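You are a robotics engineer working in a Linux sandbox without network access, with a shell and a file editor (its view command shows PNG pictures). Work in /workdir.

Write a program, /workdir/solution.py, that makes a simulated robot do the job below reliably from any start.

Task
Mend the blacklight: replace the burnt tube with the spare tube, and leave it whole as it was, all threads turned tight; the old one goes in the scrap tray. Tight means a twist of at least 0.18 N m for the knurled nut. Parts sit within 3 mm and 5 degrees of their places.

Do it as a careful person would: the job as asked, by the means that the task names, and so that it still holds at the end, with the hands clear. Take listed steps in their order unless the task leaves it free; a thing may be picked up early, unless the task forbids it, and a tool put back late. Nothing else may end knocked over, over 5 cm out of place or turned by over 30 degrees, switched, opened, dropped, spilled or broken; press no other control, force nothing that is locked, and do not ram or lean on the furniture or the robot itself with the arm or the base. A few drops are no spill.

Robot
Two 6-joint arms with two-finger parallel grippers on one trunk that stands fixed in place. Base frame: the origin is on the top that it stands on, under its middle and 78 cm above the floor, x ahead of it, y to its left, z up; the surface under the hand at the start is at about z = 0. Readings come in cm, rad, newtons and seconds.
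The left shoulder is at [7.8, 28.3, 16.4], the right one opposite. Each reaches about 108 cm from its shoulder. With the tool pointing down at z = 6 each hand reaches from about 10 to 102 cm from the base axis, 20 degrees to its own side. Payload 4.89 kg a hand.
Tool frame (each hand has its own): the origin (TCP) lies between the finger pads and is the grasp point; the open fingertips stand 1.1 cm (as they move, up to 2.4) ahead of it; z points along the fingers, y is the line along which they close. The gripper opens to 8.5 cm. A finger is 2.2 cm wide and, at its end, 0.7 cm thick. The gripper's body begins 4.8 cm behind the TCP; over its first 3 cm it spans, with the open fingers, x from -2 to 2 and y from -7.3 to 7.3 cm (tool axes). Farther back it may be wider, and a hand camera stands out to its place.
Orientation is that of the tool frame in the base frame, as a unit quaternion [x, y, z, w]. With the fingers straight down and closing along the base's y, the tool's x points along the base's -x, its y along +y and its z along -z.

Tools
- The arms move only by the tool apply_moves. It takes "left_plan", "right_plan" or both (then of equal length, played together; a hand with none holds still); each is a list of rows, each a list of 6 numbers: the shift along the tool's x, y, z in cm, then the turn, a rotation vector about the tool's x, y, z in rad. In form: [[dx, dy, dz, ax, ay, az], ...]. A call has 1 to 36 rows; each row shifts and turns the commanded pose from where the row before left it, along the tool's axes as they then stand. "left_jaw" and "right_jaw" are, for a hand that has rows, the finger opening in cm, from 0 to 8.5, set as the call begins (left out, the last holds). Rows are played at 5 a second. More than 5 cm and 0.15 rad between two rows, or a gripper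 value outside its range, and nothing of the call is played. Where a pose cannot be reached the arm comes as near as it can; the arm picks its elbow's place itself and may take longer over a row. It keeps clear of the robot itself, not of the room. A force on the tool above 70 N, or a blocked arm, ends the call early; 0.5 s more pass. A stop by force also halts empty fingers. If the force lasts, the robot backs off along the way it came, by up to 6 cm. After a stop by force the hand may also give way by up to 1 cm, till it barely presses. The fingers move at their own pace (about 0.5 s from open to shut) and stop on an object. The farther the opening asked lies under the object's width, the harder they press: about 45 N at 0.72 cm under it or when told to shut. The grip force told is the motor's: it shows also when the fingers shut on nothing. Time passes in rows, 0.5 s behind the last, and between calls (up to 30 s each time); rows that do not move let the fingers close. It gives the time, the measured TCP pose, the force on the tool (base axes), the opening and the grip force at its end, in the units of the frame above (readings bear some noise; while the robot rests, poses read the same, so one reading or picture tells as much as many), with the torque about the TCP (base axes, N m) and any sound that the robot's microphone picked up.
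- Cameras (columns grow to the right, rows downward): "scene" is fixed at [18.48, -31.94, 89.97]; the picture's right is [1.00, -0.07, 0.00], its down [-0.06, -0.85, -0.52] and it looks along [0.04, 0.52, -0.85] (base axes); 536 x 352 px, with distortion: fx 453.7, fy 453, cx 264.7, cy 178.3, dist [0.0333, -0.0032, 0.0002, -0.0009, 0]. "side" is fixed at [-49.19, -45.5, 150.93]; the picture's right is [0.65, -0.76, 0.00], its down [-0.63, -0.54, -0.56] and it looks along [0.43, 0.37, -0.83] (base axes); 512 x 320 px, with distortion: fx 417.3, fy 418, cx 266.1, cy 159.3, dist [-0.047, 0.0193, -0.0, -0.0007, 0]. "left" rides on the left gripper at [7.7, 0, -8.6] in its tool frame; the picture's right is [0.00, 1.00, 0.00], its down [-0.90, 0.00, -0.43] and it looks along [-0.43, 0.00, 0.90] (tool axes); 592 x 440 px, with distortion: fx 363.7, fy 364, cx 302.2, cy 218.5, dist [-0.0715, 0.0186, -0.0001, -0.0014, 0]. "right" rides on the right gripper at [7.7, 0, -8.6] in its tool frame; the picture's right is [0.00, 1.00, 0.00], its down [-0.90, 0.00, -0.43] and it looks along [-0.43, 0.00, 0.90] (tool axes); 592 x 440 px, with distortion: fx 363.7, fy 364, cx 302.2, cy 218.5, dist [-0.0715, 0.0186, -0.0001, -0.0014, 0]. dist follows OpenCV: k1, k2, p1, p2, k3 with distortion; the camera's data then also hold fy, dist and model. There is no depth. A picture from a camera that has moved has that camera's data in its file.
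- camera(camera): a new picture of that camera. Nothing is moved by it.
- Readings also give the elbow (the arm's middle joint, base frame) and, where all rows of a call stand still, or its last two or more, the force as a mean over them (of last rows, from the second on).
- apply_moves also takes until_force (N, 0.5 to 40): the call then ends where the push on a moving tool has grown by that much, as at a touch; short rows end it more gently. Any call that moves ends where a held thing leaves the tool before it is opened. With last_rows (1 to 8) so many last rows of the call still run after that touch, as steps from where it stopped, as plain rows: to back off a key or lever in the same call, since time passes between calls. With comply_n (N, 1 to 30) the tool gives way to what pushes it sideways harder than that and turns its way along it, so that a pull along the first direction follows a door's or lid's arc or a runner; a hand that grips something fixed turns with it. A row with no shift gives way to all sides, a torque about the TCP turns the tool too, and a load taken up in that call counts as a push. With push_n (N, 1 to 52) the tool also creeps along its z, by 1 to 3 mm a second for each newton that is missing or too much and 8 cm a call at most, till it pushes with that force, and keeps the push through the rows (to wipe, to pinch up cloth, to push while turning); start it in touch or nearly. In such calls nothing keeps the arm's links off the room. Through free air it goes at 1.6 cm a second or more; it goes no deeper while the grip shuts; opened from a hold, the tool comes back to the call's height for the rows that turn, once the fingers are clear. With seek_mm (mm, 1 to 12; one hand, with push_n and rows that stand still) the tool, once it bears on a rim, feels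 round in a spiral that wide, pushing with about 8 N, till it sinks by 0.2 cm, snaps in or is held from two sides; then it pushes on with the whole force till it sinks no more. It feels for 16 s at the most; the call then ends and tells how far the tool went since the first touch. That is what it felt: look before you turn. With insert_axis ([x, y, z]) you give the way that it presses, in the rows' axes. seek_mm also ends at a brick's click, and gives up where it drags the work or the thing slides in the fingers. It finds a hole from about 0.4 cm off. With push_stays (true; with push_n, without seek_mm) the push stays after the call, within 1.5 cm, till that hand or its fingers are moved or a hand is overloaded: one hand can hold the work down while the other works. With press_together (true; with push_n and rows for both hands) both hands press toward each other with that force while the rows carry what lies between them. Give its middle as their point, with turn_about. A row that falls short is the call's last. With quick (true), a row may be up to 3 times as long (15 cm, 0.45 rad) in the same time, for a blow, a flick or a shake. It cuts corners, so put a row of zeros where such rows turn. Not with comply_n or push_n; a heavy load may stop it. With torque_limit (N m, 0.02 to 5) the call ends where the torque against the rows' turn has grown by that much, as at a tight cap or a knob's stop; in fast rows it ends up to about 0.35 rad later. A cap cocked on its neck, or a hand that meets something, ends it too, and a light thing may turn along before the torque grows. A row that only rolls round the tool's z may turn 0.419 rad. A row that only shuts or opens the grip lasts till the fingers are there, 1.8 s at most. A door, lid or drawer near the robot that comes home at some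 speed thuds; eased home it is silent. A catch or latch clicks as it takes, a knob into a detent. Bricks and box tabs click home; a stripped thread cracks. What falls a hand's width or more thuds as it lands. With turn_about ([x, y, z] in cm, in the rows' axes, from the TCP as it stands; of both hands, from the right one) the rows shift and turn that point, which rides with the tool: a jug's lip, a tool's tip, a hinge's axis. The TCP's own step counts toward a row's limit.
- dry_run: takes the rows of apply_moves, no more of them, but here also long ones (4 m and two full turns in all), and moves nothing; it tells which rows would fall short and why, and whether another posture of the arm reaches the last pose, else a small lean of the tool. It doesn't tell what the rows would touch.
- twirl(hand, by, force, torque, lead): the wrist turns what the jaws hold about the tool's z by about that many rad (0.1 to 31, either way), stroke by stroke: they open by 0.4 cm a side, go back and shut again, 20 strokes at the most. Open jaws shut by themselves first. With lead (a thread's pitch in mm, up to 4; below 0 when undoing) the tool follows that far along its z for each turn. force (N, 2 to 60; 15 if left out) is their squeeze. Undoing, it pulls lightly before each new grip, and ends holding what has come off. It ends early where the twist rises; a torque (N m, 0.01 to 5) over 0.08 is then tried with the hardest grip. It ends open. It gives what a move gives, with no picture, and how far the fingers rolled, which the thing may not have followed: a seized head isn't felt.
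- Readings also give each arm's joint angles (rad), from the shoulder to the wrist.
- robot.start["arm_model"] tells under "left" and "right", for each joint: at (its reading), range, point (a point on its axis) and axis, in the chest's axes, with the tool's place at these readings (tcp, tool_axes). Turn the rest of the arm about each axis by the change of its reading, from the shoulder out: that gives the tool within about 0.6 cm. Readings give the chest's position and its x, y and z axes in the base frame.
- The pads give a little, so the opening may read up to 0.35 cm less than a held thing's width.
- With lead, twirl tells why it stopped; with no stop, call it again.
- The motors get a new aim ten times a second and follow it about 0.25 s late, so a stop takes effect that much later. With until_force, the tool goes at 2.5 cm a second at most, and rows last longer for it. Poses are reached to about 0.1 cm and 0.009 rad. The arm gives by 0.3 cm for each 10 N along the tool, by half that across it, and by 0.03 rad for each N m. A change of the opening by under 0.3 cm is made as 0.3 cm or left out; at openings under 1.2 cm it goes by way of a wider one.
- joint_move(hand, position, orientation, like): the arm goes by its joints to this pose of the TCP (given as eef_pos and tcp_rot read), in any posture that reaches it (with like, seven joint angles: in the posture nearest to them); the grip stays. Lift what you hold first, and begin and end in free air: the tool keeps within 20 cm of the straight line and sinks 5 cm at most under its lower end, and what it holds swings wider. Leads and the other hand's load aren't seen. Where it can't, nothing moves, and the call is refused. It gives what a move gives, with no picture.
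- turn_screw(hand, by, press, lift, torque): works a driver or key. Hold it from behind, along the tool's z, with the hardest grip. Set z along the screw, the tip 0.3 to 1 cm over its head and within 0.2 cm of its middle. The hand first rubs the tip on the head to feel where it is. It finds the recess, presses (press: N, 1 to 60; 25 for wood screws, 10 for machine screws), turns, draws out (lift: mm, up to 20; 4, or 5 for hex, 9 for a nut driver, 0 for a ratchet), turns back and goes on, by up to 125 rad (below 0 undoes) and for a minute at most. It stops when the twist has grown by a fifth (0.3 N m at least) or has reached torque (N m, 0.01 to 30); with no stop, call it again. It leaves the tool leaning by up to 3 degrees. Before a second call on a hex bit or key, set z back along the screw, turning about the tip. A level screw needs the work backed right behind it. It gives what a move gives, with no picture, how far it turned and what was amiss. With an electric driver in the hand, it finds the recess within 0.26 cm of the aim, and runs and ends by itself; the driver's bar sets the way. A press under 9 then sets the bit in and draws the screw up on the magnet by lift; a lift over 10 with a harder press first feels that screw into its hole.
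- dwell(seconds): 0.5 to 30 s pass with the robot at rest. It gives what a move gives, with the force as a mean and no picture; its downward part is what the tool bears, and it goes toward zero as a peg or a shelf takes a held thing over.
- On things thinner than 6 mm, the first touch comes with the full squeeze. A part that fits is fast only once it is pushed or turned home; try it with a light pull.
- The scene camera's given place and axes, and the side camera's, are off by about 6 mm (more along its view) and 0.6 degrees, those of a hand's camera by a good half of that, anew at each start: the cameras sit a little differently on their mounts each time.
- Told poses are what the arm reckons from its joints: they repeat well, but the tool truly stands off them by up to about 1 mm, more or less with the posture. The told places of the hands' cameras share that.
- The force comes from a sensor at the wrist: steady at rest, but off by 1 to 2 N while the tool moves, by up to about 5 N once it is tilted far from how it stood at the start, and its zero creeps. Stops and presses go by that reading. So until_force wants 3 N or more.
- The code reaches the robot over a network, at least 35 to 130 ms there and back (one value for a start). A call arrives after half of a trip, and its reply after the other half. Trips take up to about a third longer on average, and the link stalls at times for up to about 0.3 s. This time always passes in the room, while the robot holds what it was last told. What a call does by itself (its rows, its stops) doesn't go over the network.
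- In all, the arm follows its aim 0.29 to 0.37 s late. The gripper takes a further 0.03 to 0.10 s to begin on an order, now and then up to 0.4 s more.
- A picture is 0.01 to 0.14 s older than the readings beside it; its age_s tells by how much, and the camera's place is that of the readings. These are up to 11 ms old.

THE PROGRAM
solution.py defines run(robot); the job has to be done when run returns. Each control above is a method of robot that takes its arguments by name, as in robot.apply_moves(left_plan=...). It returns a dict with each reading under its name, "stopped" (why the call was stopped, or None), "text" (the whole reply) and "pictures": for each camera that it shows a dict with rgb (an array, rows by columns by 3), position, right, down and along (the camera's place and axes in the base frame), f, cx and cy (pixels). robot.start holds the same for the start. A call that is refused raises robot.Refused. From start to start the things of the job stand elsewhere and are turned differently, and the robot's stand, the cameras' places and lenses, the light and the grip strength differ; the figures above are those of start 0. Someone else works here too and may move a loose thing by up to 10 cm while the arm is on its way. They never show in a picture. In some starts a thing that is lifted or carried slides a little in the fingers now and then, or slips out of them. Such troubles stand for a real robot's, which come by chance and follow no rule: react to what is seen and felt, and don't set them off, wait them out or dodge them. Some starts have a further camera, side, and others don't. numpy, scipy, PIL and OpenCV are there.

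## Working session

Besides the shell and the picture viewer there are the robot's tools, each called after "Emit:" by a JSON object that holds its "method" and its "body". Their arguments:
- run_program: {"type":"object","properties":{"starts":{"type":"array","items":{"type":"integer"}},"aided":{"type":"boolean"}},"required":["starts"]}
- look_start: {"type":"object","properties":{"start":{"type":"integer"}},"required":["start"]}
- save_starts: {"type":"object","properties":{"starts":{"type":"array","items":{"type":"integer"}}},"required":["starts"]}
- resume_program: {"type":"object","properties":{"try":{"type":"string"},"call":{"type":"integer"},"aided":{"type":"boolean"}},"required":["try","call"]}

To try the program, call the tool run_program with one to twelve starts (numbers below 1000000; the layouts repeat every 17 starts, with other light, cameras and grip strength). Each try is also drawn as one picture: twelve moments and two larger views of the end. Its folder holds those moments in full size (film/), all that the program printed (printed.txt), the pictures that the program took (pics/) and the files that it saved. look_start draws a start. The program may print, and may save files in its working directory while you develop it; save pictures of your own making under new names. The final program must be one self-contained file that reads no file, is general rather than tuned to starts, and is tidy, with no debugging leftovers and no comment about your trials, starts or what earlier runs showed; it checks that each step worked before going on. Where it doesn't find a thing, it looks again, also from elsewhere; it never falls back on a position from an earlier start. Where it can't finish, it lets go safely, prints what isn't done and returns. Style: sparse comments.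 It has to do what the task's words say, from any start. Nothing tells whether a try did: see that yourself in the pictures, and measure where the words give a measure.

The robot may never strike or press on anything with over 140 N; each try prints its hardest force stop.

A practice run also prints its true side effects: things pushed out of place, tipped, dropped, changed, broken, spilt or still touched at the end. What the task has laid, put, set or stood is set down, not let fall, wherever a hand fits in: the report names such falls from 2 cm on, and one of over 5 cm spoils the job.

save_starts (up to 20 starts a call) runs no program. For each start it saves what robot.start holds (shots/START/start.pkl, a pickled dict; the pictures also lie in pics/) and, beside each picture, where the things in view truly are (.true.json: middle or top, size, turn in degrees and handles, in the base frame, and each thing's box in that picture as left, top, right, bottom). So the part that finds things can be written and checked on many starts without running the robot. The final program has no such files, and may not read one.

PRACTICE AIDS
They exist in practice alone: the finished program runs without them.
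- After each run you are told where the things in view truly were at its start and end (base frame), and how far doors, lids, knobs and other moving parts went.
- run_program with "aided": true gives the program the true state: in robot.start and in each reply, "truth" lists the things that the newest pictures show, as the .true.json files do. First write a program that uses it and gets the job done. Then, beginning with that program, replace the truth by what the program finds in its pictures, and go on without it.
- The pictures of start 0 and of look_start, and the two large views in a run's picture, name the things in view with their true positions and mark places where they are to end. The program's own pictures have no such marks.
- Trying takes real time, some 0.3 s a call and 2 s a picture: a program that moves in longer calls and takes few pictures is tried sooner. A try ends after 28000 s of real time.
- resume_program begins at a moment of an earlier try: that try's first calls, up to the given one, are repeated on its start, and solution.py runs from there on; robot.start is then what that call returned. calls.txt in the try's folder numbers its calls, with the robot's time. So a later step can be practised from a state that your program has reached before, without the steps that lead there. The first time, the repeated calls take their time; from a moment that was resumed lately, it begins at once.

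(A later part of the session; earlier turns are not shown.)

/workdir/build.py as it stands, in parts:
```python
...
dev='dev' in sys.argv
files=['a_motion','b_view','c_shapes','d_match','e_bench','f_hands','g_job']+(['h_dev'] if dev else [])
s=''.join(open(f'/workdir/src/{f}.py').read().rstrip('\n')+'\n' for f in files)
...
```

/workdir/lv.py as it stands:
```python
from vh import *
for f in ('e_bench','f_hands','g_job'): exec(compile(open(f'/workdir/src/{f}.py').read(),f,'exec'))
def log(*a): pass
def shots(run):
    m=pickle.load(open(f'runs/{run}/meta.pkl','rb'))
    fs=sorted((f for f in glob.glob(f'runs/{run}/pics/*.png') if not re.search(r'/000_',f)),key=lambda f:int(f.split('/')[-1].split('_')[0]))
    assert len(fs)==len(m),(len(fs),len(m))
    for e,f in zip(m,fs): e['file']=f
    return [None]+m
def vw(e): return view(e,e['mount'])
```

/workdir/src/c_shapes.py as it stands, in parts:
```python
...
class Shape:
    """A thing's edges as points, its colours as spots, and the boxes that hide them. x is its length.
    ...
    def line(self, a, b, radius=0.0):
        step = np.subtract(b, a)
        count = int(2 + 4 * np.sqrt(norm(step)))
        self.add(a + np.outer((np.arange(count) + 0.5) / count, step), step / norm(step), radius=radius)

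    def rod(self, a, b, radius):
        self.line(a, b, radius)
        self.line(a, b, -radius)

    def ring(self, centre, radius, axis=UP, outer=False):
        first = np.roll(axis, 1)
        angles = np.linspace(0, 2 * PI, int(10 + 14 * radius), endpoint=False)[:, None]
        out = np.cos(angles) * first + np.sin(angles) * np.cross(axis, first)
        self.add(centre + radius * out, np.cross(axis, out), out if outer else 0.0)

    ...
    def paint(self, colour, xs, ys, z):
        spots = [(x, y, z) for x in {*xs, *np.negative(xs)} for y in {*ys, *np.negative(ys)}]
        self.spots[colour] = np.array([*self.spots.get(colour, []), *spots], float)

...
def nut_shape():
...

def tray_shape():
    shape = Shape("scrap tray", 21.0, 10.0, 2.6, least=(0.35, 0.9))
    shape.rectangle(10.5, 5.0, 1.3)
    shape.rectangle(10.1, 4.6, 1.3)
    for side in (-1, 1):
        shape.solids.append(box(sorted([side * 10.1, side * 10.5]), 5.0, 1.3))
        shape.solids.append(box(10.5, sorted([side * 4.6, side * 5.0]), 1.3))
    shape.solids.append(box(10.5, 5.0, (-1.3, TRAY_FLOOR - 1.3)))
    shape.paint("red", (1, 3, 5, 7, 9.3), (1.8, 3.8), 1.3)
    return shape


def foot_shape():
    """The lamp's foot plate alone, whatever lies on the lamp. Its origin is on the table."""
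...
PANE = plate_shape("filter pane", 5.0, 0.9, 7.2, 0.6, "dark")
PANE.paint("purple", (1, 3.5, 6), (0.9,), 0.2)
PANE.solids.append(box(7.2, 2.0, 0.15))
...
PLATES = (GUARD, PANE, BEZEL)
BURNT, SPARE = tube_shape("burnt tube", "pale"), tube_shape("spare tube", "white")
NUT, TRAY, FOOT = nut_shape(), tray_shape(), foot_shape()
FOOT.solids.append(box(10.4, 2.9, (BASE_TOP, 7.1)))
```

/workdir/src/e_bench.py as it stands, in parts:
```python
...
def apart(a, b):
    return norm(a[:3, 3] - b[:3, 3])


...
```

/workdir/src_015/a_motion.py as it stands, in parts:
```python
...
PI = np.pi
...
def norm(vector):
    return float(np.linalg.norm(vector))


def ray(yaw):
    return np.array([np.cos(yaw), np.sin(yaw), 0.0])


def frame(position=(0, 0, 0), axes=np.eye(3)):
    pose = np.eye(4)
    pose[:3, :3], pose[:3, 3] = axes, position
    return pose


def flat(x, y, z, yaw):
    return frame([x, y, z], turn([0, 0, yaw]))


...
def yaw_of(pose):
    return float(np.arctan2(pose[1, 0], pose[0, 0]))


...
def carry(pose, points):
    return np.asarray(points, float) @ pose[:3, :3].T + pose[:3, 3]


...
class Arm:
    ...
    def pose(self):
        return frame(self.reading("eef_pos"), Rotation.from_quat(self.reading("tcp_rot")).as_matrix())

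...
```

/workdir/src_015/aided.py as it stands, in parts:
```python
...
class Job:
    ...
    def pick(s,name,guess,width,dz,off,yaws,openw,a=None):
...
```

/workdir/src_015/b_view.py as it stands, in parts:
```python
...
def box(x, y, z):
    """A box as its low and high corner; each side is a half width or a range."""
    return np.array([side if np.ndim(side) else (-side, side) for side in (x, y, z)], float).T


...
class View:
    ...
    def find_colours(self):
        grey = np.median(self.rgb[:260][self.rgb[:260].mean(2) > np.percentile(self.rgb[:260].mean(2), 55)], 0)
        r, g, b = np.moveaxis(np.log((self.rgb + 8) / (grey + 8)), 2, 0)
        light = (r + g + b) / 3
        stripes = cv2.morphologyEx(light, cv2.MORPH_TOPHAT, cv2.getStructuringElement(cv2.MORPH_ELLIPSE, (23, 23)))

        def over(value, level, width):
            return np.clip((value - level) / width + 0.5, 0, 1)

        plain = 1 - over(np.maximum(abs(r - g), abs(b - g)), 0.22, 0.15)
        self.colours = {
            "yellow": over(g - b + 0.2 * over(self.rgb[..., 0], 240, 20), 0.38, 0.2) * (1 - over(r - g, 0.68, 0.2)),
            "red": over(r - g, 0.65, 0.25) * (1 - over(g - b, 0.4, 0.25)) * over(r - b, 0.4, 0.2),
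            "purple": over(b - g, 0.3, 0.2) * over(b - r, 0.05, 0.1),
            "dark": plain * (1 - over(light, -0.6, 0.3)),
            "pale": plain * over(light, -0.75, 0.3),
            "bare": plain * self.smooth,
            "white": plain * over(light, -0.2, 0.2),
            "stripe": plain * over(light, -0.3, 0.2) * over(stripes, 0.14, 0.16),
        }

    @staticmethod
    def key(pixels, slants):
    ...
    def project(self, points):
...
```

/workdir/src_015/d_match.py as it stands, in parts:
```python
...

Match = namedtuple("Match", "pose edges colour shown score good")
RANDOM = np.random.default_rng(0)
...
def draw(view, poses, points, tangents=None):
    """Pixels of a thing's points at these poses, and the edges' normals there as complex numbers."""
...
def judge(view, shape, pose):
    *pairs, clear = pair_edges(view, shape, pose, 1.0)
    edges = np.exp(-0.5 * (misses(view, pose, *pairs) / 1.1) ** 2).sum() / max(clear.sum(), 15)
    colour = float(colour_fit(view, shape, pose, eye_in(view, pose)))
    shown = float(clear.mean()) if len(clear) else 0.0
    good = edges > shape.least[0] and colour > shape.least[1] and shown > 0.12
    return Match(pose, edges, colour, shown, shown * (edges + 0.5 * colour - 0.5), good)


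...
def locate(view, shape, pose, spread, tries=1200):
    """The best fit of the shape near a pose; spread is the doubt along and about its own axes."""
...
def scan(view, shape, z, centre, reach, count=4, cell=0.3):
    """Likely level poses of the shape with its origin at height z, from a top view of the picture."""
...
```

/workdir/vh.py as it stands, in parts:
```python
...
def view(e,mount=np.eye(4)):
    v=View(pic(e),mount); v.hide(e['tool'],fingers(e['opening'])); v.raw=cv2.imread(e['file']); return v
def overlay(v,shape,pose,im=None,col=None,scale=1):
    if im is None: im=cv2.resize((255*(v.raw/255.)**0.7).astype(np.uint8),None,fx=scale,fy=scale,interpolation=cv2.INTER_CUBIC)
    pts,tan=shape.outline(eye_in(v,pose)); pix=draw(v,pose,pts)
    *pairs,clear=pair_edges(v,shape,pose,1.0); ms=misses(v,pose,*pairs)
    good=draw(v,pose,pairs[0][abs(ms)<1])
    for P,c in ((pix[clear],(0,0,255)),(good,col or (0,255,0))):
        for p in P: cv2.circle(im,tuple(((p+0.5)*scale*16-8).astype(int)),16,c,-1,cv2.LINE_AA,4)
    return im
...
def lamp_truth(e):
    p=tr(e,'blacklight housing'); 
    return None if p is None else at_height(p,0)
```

View /workdir/v/a.png

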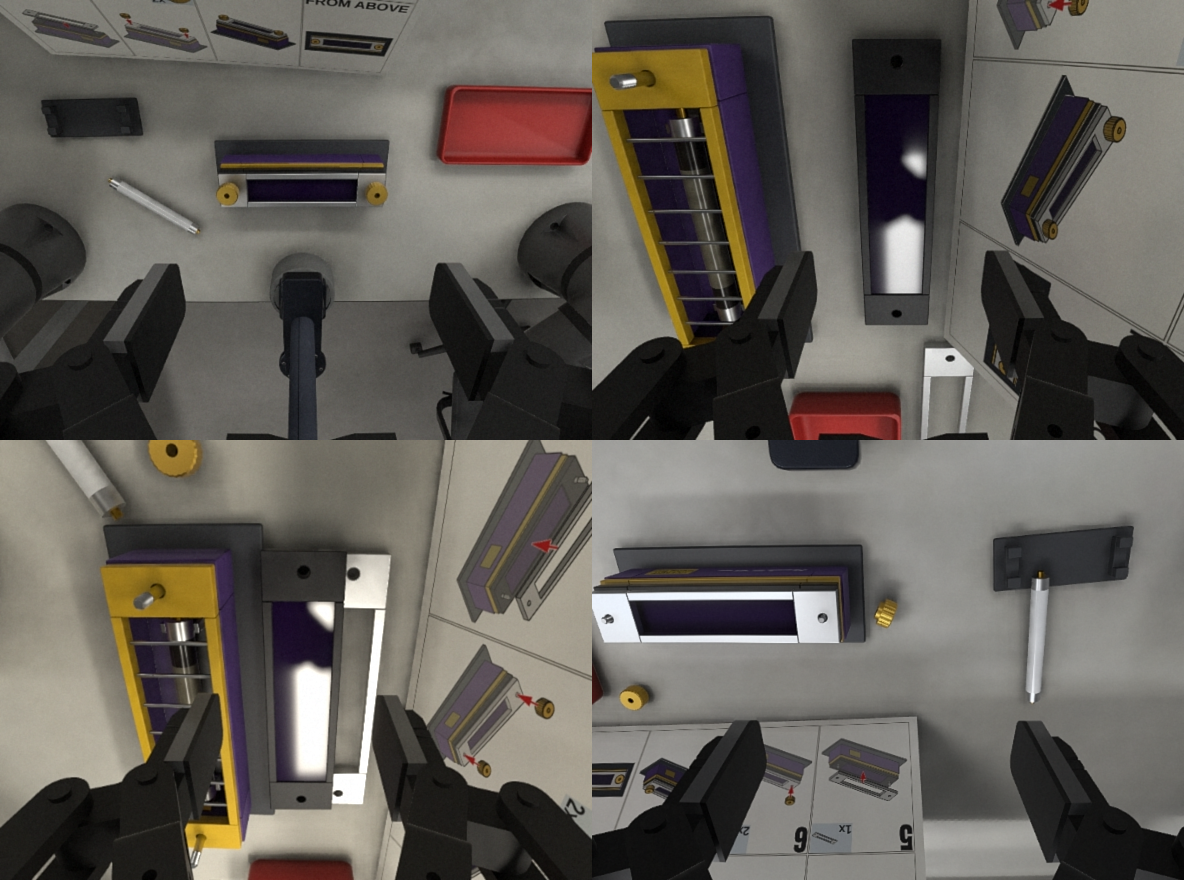

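```bash
cd /workdir && cat > t18.py <<'E'
from lv import *
ims=[]
for run,ns in (('016_start13',(19,)),('016_start4',(8,40)),('016_start16',(8,))):
  S=shots(run)
  for n in ns:
    e=S[n]; v=vw(e); t=[t for x in S[n:] for t in x['truth'] if t['name']=='leaflet'][0]
    P=flat(*t['centre'][:2],0,np.radians(t['yaw']))@frame([0,-9.65,0])
    a=np.radians(63)
    u,w=np.meshgrid(np.arange(-24,24,0.05),np.arange(14,-2,-0.05))
    pts=carry(P,np.stack([u,w*np.cos(a),w*np.sin(a)],-1)); pix=v.project(pts).astype(np.float32)
    im=cv2.remap(v.raw,pix[...,0],pix[...,1],cv2.INTER_LINEAR); im=np.clip(im*(170/np.percentile(im,90)),0,255).astype(np.uint8)
    for x in range(-20,21,5): cv2.line(im,(int((x+24)*20),290),(int((x+24)*20),320),(0,0,255),1)
    for y in (0,5,10): cv2.line(im,(0,int((14-y)*20)),(40,int((14-y)*20)),(0,0,255),1)
    ims.append(im)
cv2.imwrite('v/a.png',np.vstack(ims))
E
python3 t18.py
```

```text
Traceback (most recent call last):
  File "/workdir/t18.py", line 6, in <module>
    e=S[n]; v=vw(e); t=[t for x in S[n:] for t in x['truth'] if t['name']=='leaflet'][0]
                       ~~~~~~~~~~~~~~~~~~~~~~~~~~~~~~~~~~~~~~~~~~~~~~~~~~~~~~~~~~~~~~^^^
IndexError: list index out of range
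```

View /workdir/v/a.png

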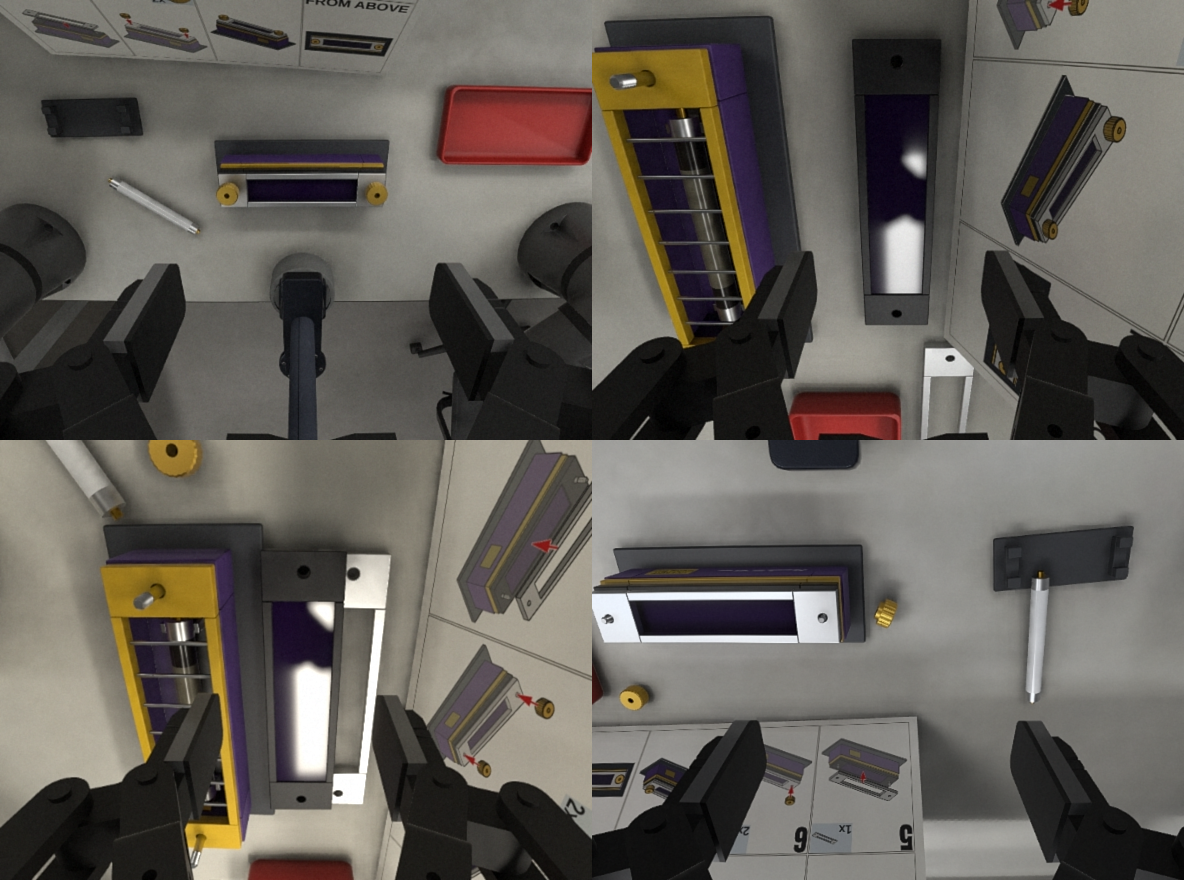

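```bash
cd /workdir && sed -i "s/t=\[t for x in S\[n:\] for t in x\['truth'\] if t\['name'\]=='leaflet'\]\[0\]/t=[t for x in S[n:0:-1]+S[n:] for t in x['truth'] if t['name']=='leaflet'][0]/; s#v/a.png#v/leaf.png#; s/('016_start4',(8,40))/('016_start4',(8,)),('016_start15',(39,))/" t18.py && python3 t18.py
```

```text
(no output)
```

View /workdir/v/leaf.png

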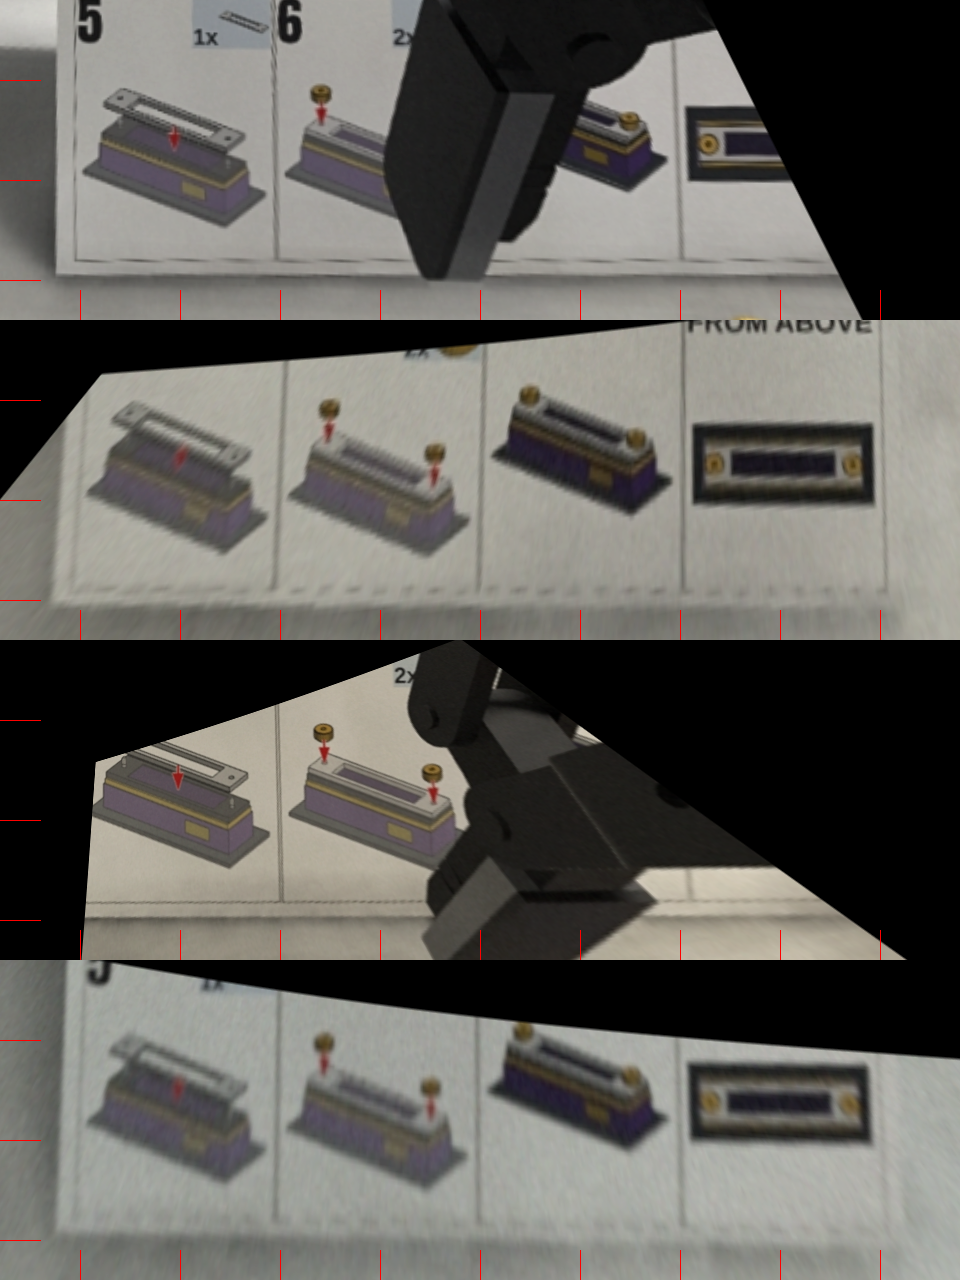

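```bash
cd /workdir && python3 - <<'E'
def sub(f,a,b,n=1):
    s=open(f'src/{f}.py').read(); assert s.count(a)>=1,(f,a); open(f'src/{f}.py','w').write(s.replace(a,b) if n==0 else s.replace(a,b,n))
sub('b_view','''            "stripe": plain * over(light, -0.3, 0.2) * over(stripes, 0.14, 0.16),
        }
''','''            "stripe": plain * over(light, -0.3, 0.2) * over(stripes, 0.14, 0.16),
        }
        self.colours["glass"] = np.maximum(self.colours["purple"], over(light, 0.2, 0.2))  # or its glare
''')
sub('c_shapes','PANE.paint("purple", (1, 3.5, 6), (0.9,), 0.2)','PANE.paint("glass", (1, 3.5, 6), (0.9,), 0.2)')
sub('c_shapes','''def tray_shape():''','''def tipped_nut_shape():
    """A nut that stands on its rim, with its axis along x."""
    shape = Shape("knurled nut", 1.6, 2.6, 2.56, least=(0.5, 0.75))
    shape.top, shape.bulk = 0.0, [box(0.8, 1.2, 1.2)]
    shape.rod((-0.6, 0, 0), (0.6, 0, 0), 1.27)
    for side in (-1, 1):
        shape.ring((side * 0.76, 0, 0), 1.2, ray(0))
    shape.solids.append(box(0.72, 0.95, 0.95))
    shape.paint("yellow", (0.35,), (0.2, 0.6), 1.1)
    return shape


def leaflet_shape():
    """The leaflet that leans back behind the work; its lower row of pictures is what shows."""
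    shape = Shape("leaflet", 42.0, 19.3, 26.5, least=(0.33, 0.45))
    slope = np.radians(62)

    def on_sheet(x, up):
        return np.array([x, up * np.cos(slope) - shape.width / 2, up * np.sin(slope)])

    for left, right, up in ((-21, 21, 0.1), (-20.2, 20.2, 0.85), (10.6, 19.7, 4.9), (10.6, 19.7, 8.9)):
        shape.line(on_sheet(left, up), on_sheet(right, up))
    for x, low, high in (*((10.1 * k, 0.85, 12) for k in range(-2, 3)), (10.6, 4.9, 8.9), (19.7, 4.9, 8.9)):
        shape.line(on_sheet(x, low), on_sheet(x, high))
    shape.spots["purple"] = np.array([on_sheet(*spot) for spot in ((3.5, 7.2), (7.6, 6.0), (14, 6.8), (16, 6.8))])
    shape.spots["dark"] = np.array([on_sheet(x, up) for x in (12, 15, 18) for up in (5.2, 8.6)])
    levels = (0, 1, 2, 3, 4.5, 6, 8, 10, 13, 16, 20, 26.5)
    shape.bulk = [box(21, (low / np.tan(slope) - shape.width / 2, shape.width / 2), (0, high))
                  for low, high in zip(levels, levels[1:])]
    return shape


def tray_shape():''')
sub('c_shapes','''NUT, TRAY, FOOT = nut_shape(), tray_shape(), foot_shape()
''','''NUT, TIPPED_NUT = NUTS = nut_shape(), tipped_nut_shape()
TRAY, LEAFLET, FOOT = tray_shape(), leaflet_shape(), foot_shape()
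''')
sub('c_shapes','BURNT, SPARE = tube_shape','BURNT, SPARE = TUBES = tube_shape')
sub('d_match','"pose edges colour shown score good"','"shape pose edges colour shown score good"')
sub('d_match','return Match(pose,','return Match(shape, pose,')
E
cat > t19.py <<'E'
from lv import *
import time
for d in sorted(glob.glob('runs/01[56]_start*')):
    run=d[5:]; S=shots(run)
    n=[i for i in range(1,14) if S[i]['tool'][2,3]>39 and i>5][0]; e=S[n]; v=vw(e)
    ts=[t for x in S[n:0:-1]+S[n:] for t in x['truth'] if t['name']=='leaflet']
    L=[lamp_truth(x) for x in S[1:8] if lamp_truth(x) is not None][0]
    t0=time.time()
    fits=[locate(v,LEAFLET,L@frame([a,25.5,0]),[2.5,1.6,0,0,0,0.08],3000) for a in (-12,-8,-4,0,4,8,12)]
    fits.sort(key=lambda m:-m.score); m=fits[0]; o=[f for f in fits if apart(f.pose,m.pose)>2][0]
    print(run,n,f'e{m.edges:.2f} c{m.colour:.2f} s{m.shown:.2f} sc{m.score:.2f} next {o.score:.2f}', (m.pose[:2,3]-ts[0]['centre'][:2], round(np.degrees(yaw_of(m.pose))-ts[0]['yaw'],1)) if ts else m.pose[:2,3],round(time.time()-t0,1))
E
python3 t19.py
```

```text
015_start0 8 e0.77 c0.76 s0.93 sc0.61 next 0.21 (array([0.081, 0.223]), np.float64(-0.2)) 0.7
015_start11 8 e0.78 c0.69 s0.82 sc0.51 next 0.19 (array([0.058, 0.159]), np.float64(0.4)) 0.6
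015_start14 8 e0.75 c0.80 s0.88 sc0.57 next 0.15 (array([-0.095,  0.065]), np.float64(-0.2)) 0.6
015_start3 8 e0.86 c0.87 s0.63 sc0.50 next 0.27 (array([-0.009, -0.184]), np.float64(0.2)) 0.6
015_start8 8 e0.83 c0.79 s0.96 sc0.69 next 0.23 (array([-0.098,  0.077]), np.float64(-0.3)) 0.7
015_start9 8 e0.73 c0.69 s0.99 sc0.57 next 0.22 (array([0.017, 0.082]), np.float64(0.2)) 0.6
016_start0 8 e0.75 c0.77 s0.94 sc0.60 next 0.19 (array([0.096, 0.201]), np.float64(-0.2)) 0.6
016_start1 8 e0.75 c0.77 s0.88 sc0.56 next 0.18 (array([ 0.129, -0.091]), np.float64(-0.2)) 0.7
016_start10 8 e0.60 c0.73 s1.00 sc0.46 next 0.01 (array([-0.104,  0.165]), np.float64(0.6)) 0.6
016_start12 8 e0.86 c0.50 s0.55 sc0.34 next 0.23 (array([-0.02 , -0.023]), np.float64(0.1)) 0.6
016_start13 8 e0.79 c0.78 s1.00 sc0.68 next 0.22 (array([-0.117,  0.356]), np.float64(0.0)) 0.6
016_start15 8 e0.73 c0.70 s1.00 sc0.58 next 0.21 (array([-0.124,  0.118]), np.float64(0.0)) 0.6
016_start16 8 e0.66 c0.77 s0.95 sc0.52 next 0.20 (array([-0.023,  0.209]), np.float64(-0.5)) 0.6
016_start2 8 e0.76 c0.73 s0.79 sc0.49 next 0.07 (array([-0.111, -0.071]), np.float64(0.5)) 0.6
016_start4 8 e0.78 c0.75 s0.97 sc0.63 next 0.01 (array([-0.13 ,  0.095]), np.float64(-0.1)) 0.6
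016_start5 8 e0.72 c0.77 s1.00 sc0.61 next -0.00 (array([-0.13 , -0.033]), np.float64(0.3)) 0.6
016_start6 8 e0.77 c0.64 s0.84 sc0.49 next 0.19 (array([-0.066,  0.112]), np.float64(0.2)) 0.6
016_start7 8 e0.83 c0.73 s0.81 sc0.56 next 0.24 (array([0.045, 0.183]), np.float64(-0.3)) 0.6
```

```bash
cd /workdir && sed -i 's/shape = Shape("leaflet", 42.0, 19.3, 26.5, least=(0.33, 0.45))/shape = Shape("leaflet", 42.0, 19.3, 26.5, least=(0.52, 0.35))/' src/c_shapes.py && cat > t20.py <<'E'
from lv import *
S=shots('016_start12'); ims=[]
for n in (51,52,53,54,55,60,61,62):
    e=S[n]; v=vw(e); m=locate(v,TRAY,flat(25,-29,1.3,PI/2),[.3,.3,0,0,0,.01])
    eye=v.camera[:3,3]; c,r=(eye+0.7*eye[2]*v.camera[:3,2])*[1,1,0],min(0.85*eye[2],40)
    print(n,e['tool'][:3,3],f'e{m.edges:.2f} c{m.colour:.2f} s{m.shown:.2f} sc{m.score:.2f}',[p[:2,3] for p in scan(v,TRAY,1.3,c,r)])
    ims.append(overlay(v,TRAY,m.pose))
S=shots('016_start13')
for n in (18,19,20,23,24,31):
    e=S[n]; v=vw(e); u=locate(v,NUT,flat(19.5,3.8,.8,0),[.6,.6,0,0,0,0])
    m=max((locate(v,TIPPED_NUT,flat(*u.pose[:2,3],1.28,k*PI/6),[.4,.4,0,0,0,.25],500) for k in range(6)),key=lambda m:m.score)
    print(n,f'up e{u.edges:.2f} sc{u.score:.2f} | side e{m.edges:.2f} c{m.colour:.2f} s{m.shown:.2f} sc{m.score:.2f}',m.pose[:3,3],np.degrees(yaw_of(m.pose)))
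    u=locate(v,NUT,flat(29.4,-24.5,.8,0),[.6,.6,0,0,0,0])
    if u.shown>.5:
        w=max((locate(v,TIPPED_NUT,flat(*u.pose[:2,3],1.28,k*PI/6),[.4,.4,0,0,0,.25],500) for k in range(6)),key=lambda m:m.score); print('    upright nut',round(u.edges,2),round(w.edges,2))
    if n==24: ims[2]=overlay(v,TIPPED_NUT,m.pose)
S=shots('016_start16'); ims[3]=vw(S[38]).raw
cv2.imwrite('v/b.png',np.vstack([np.hstack(ims[:2]),np.hstack(ims[2:4])]))
def bands(view,pose):
    def light(xs):
        pix=draw(view,pose,np.array([(s*x,y,0.55) for s in(-1,1) for x in xs for y in(-.4,0,.4)],float))
        c=view.pick(view.clear,pix)>0
        return np.median(view.pick(view.rgb.mean(2),pix)[c]) if c.sum()>5 else np.nan
    return light((4.3,4.7,5.1))/light((1,2,3))
R={'burnt tube':[],'spare tube':[]}
for run in ('015_start3','015_start8','015_start9','015_start14','016_start10','016_start12','016_start5'):
    S=shots(run)
    for e in S[7::2]:
        for t in e['truth']:
            if t['name'] in R and t['centre'][2]<1.5:
                R[t['name']].append(bands(vw(e),flat(*t['centre'],np.radians(t['yaw']))))
for k,r in R.items(): print(k,len(r),np.nanpercentile(r,[0,5,25,50,75,95,100]))
E
python3 t20.py
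```

```text
51 [ 24.15 -27.31  26.05] e0.64 c0.89 s1.00 sc0.59 [array([ 25.104, -29.128]), array([ 22.104, -29.128]), array([ 48.504, -13.828]), array([ 48.204, -16.828])]
52 [ 24.11 -27.33  33.06] e0.65 c0.87 s1.00 sc0.59 [array([ 25.08 , -28.785]), array([ 24.48 , -22.785]), array([33.18 , -1.185]), array([ 19.38 , -23.085])]
53 [26.   -0.15 41.  ] e0.81 c0.91 s0.78 sc0.59 [array([ 25.307, -27.395]), array([ 25.307, -21.995]), array([18.707,  0.805]), array([18.707, -0.995])]
54 [25.98 24.03 40.98] e0.00 c0.50 s0.00 sc-0.00 [array([18.737,  1.891]), array([33.437, -0.809]), array([16.337,  0.991]), array([-12.763,  35.191])]
55 [ 26.   -19.95  41.01] e0.77 c0.93 s1.00 sc0.74 [array([ 25.004, -28.869]), array([18.704, -1.869]), array([19.004, -0.069]), array([ 19.604, -22.569])]
60 [ 23.97 -28.37  26.06] e0.64 c0.82 s1.00 sc0.55 [array([ 24.686, -28.989]), array([ 22.286, -28.989]), array([ 27.686, -28.989]), array([ 30.386, -28.989])]
61 [ 23.98 -28.37  33.02] e0.65 c0.81 s1.00 sc0.56 [array([ 24.944, -28.963]), array([ 22.244, -28.963]), array([ 27.944, -28.963]), array([33.044, -1.363])]
62 [25.98 -0.15 40.89] e0.79 c0.86 s0.79 sc0.57 [array([ 25.133, -27.424]), array([ 25.133, -21.724]), array([18.833,  0.776]), array([18.833, -1.024])]
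18 up e0.44 sc0.27 | side e0.55 c0.97 s1.00 sc0.54 [19.387  3.97   1.28 ] 67.26488510865305
19 up e0.32 sc0.19 | side e0.51 c0.97 s1.00 sc0.50 [19.36   4.002  1.28 ] 68.68299791603151
    upright nut 0.86 0.69
20 up e0.62 sc0.41 | side e0.57 c0.97 s1.00 sc0.56 [19.381  4.016  1.28 ] 65.9046466172915
    upright nut 0.84 0.55
23 up e0.57 sc0.56 | side e0.64 c0.97 s1.00 sc0.62 [19.338  3.985  1.28 ] 65.56490562482433
24 up e0.45 sc0.41 | side e0.50 c0.92 s1.00 sc0.47 [19.531  4.349  1.28 ] 64.0312979272133
31 up e0.46 sc0.44 | side e0.52 c0.84 s1.00 sc0.44 [19.557  4.342  1.28 ] 66.02414606504185
burnt tube 53 [0.297 0.306 0.339 0.378 0.424 0.485 0.517]
spare tube 176 [0.904 0.926 0.98  0.999 1.014 1.046 1.065]
```

View /workdir/v/b.png

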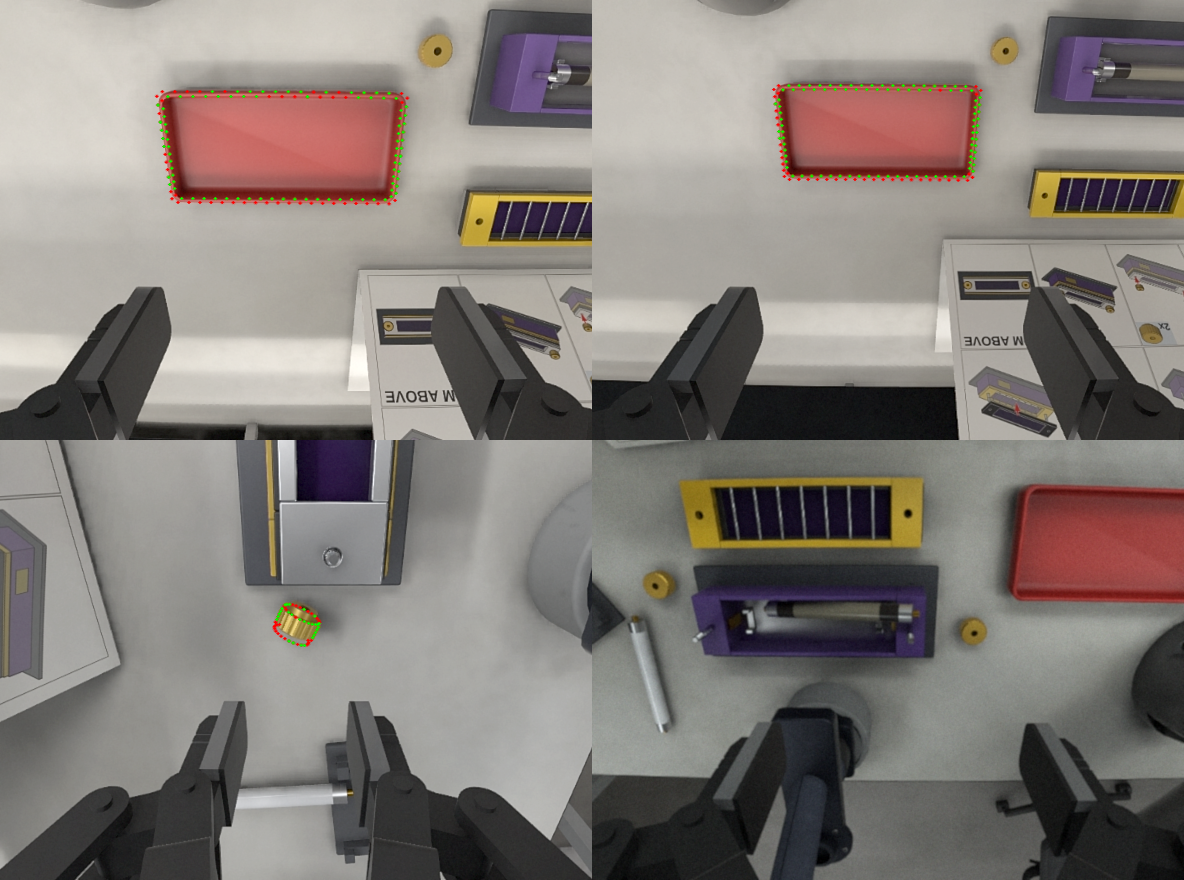

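```bash
cd /workdir && cat > t21.py <<'E'
from lv import *
def crop(e,p,r=2.2):
    v=vw(e); c=v.project(np.array(p,float)); s=363*r/norm(v.camera[:3,3]-p)
    M=np.array([[150/s,0,150-c[0]*150/s],[0,150/s,150-c[1]*150/s]]); return cv2.warpAffine(v.raw,M,(300,300),flags=cv2.INTER_CUBIC)
S=shots('016_start13'); a=[crop(S[n],[19.4,4.0,1.28]) for n in (19,23,24,31)]
T=shots('016_start7'); U=shots('015_start9'); V=shots('016_start10')
b=[crop(T[13],[12.85,-25.15,.8]),crop(U[82],[17,20.33,.8]),crop(U[84],[13.23,13.98,9.5]),crop(U[87],[13.3,13.95,7.9])]
cv2.imwrite('v/c.png',np.vstack([np.hstack(a),np.hstack(b)]))
print([t for t in S[24]['truth'] if t['name']=='knurled nut'],[t for t in T[13]['truth'] if t['name']=='knurled nut'])
E
python3 t21.py
```

```text
[{'name': 'knurled nut', 'centre': [19.5, 3.8, 1.3], 'size': [2.6, 2.6, 1.6], 'yaw': -24.0, 'tilt': 90, 'foot_top_z': [-0.5, 3.1]}, {'name': 'knurled nut', 'centre': [29.4, -24.5, 0.8], 'size': [2.6, 2.6, 1.6], 'yaw': -14.0, 'tilt': 0, 'foot_top_z': [0.0, 1.6]}] [{'name': 'knurled nut', 'centre': [13.0, 9.0, 7.9], 'size': [2.6, 2.6, 1.6], 'yaw': -90.0, 'tilt': 0, 'foot_top_z': [7.1, 8.7]}, {'name': 'knurled nut', 'centre': [12.8, -25.2, 0.8], 'size': [2.6, 2.6, 1.6], 'yaw': 61.0, 'tilt': 180, 'foot_top_z': [0.0, 1.6]}]
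```

View /workdir/v/c.png

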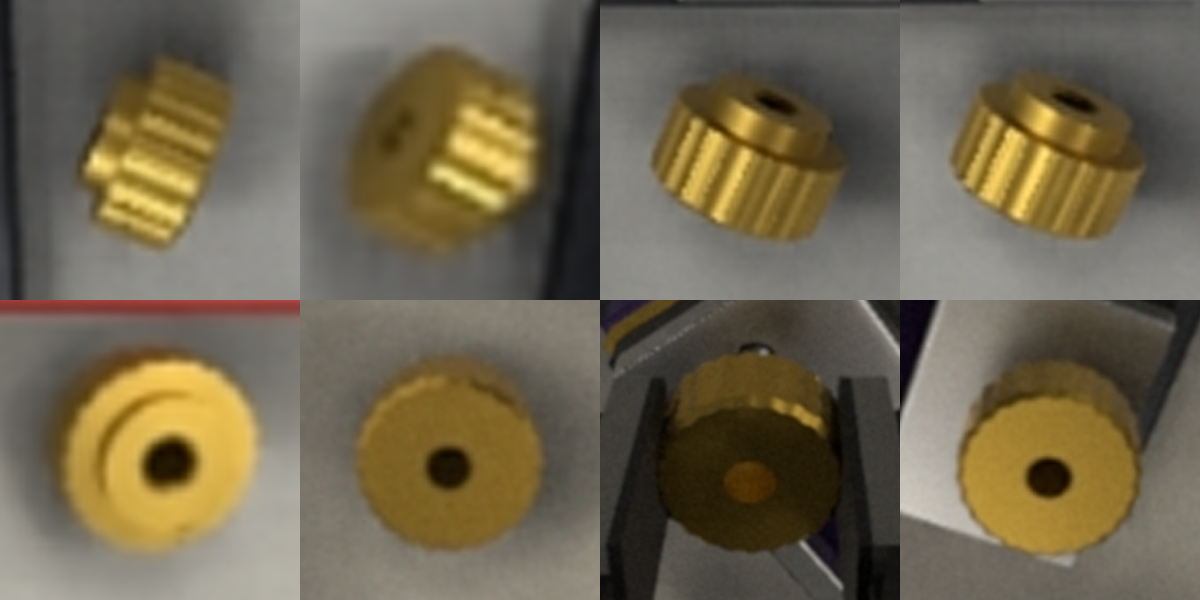

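```bash
cd /workdir && cat > t22.py <<'E'
from lv import *
import collections
seen=collections.defaultdict(list)
for d in sorted(glob.glob('runs/016_start*')):
    S=shots(d[5:])
    for n,e in enumerate(S[1:],1):
        for t in e['truth']:
            if t['name'] in('lamp bezel','filter pane','tube guard') and t['tilt']>90 and e['tool'][2,3]<17: seen[d[5:],t['name']].append(n)
print(dict(seen))
E
python3 t22.py; python3 - <<'E'
import os; os.chdir('/workdir')
exec(open('lv.py').read())
A=shots('016_start12'); B=shots('016_start0')
for r,S in (('12',A),('0',B)):
    print(r,[(n,e['tool'][:3,3].round().tolist()) for n,e in enumerate(S) if e and 21<n<33])
cv2.imwrite('v/d.png',np.hstack([cv2.imread(A[n]['file']) for n in (23,31)]))
E
```

```text
{('016_start0', 'lamp bezel'): [25, 30, 31, 32, 34, 35], ('016_start10', 'filter pane'): [44, 45, 46, 52, 54, 55, 56, 57, 59, 60, 61, 62, 63, 64, 65, 68, 69, 70, 71, 72, 81, 84, 87, 89, 90, 91, 92, 93, 94, 95, 96, 97, 98, 99, 100, 101, 102, 103, 106, 108, 109, 110, 111, 112, 113, 114, 115, 116, 117, 118, 119, 120, 121, 122, 123, 124, 125, 126, 127, 128, 129, 130, 131], ('016_start12', 'lamp bezel'): [28, 30, 31, 32, 33, 35, 36, 37, 45, 47, 48, 49, 50, 56, 57, 58, 59, 70, 71, 73, 74, 75, 76, 77, 78, 79, 80], ('016_start4', 'lamp bezel'): [25, 26], ('016_start5', 'tube guard'): [50, 51, 52, 54, 55, 56, 57, 58, 60, 61, 62, 63, 64, 65, 66, 67, 68, 69, 70, 71, 72, 73, 74, 75, 77, 78], ('016_start6', 'lamp bezel'): [24, 25, 26, 27, 29, 30]}
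12 [(22, [27.0, -0.0, 40.0]), (23, [18.0, -3.0, 16.0]), (24, [18.0, -3.0, 11.0]), (25, [27.0, -0.0, 40.0]), (26, [26.0, -0.0, 26.0]), (27, [27.0, -0.0, 40.0]), (28, [25.0, -0.0, 16.0]), (29, [30.0, -0.0, 26.0]), (30, [31.0, -2.0, 14.0]), (31, [31.0, -2.0, 6.0]), (32, [31.0, -3.0, 7.0])]
0 [(22, [27.0, 20.0, 40.0]), (23, [26.0, 20.0, 26.0]), (24, [27.0, 20.0, 40.0]), (25, [25.0, 20.0, 16.0]), (26, [30.0, 20.0, 26.0]), (27, [31.0, 17.0, 14.0]), (28, [31.0, 17.0, 14.0]), (29, [31.0, 22.0, 14.0]), (30, [31.0, 22.0, 6.0]), (31, [31.0, 30.0, 7.0]), (32, [31.0, 32.0, 14.0])]
```

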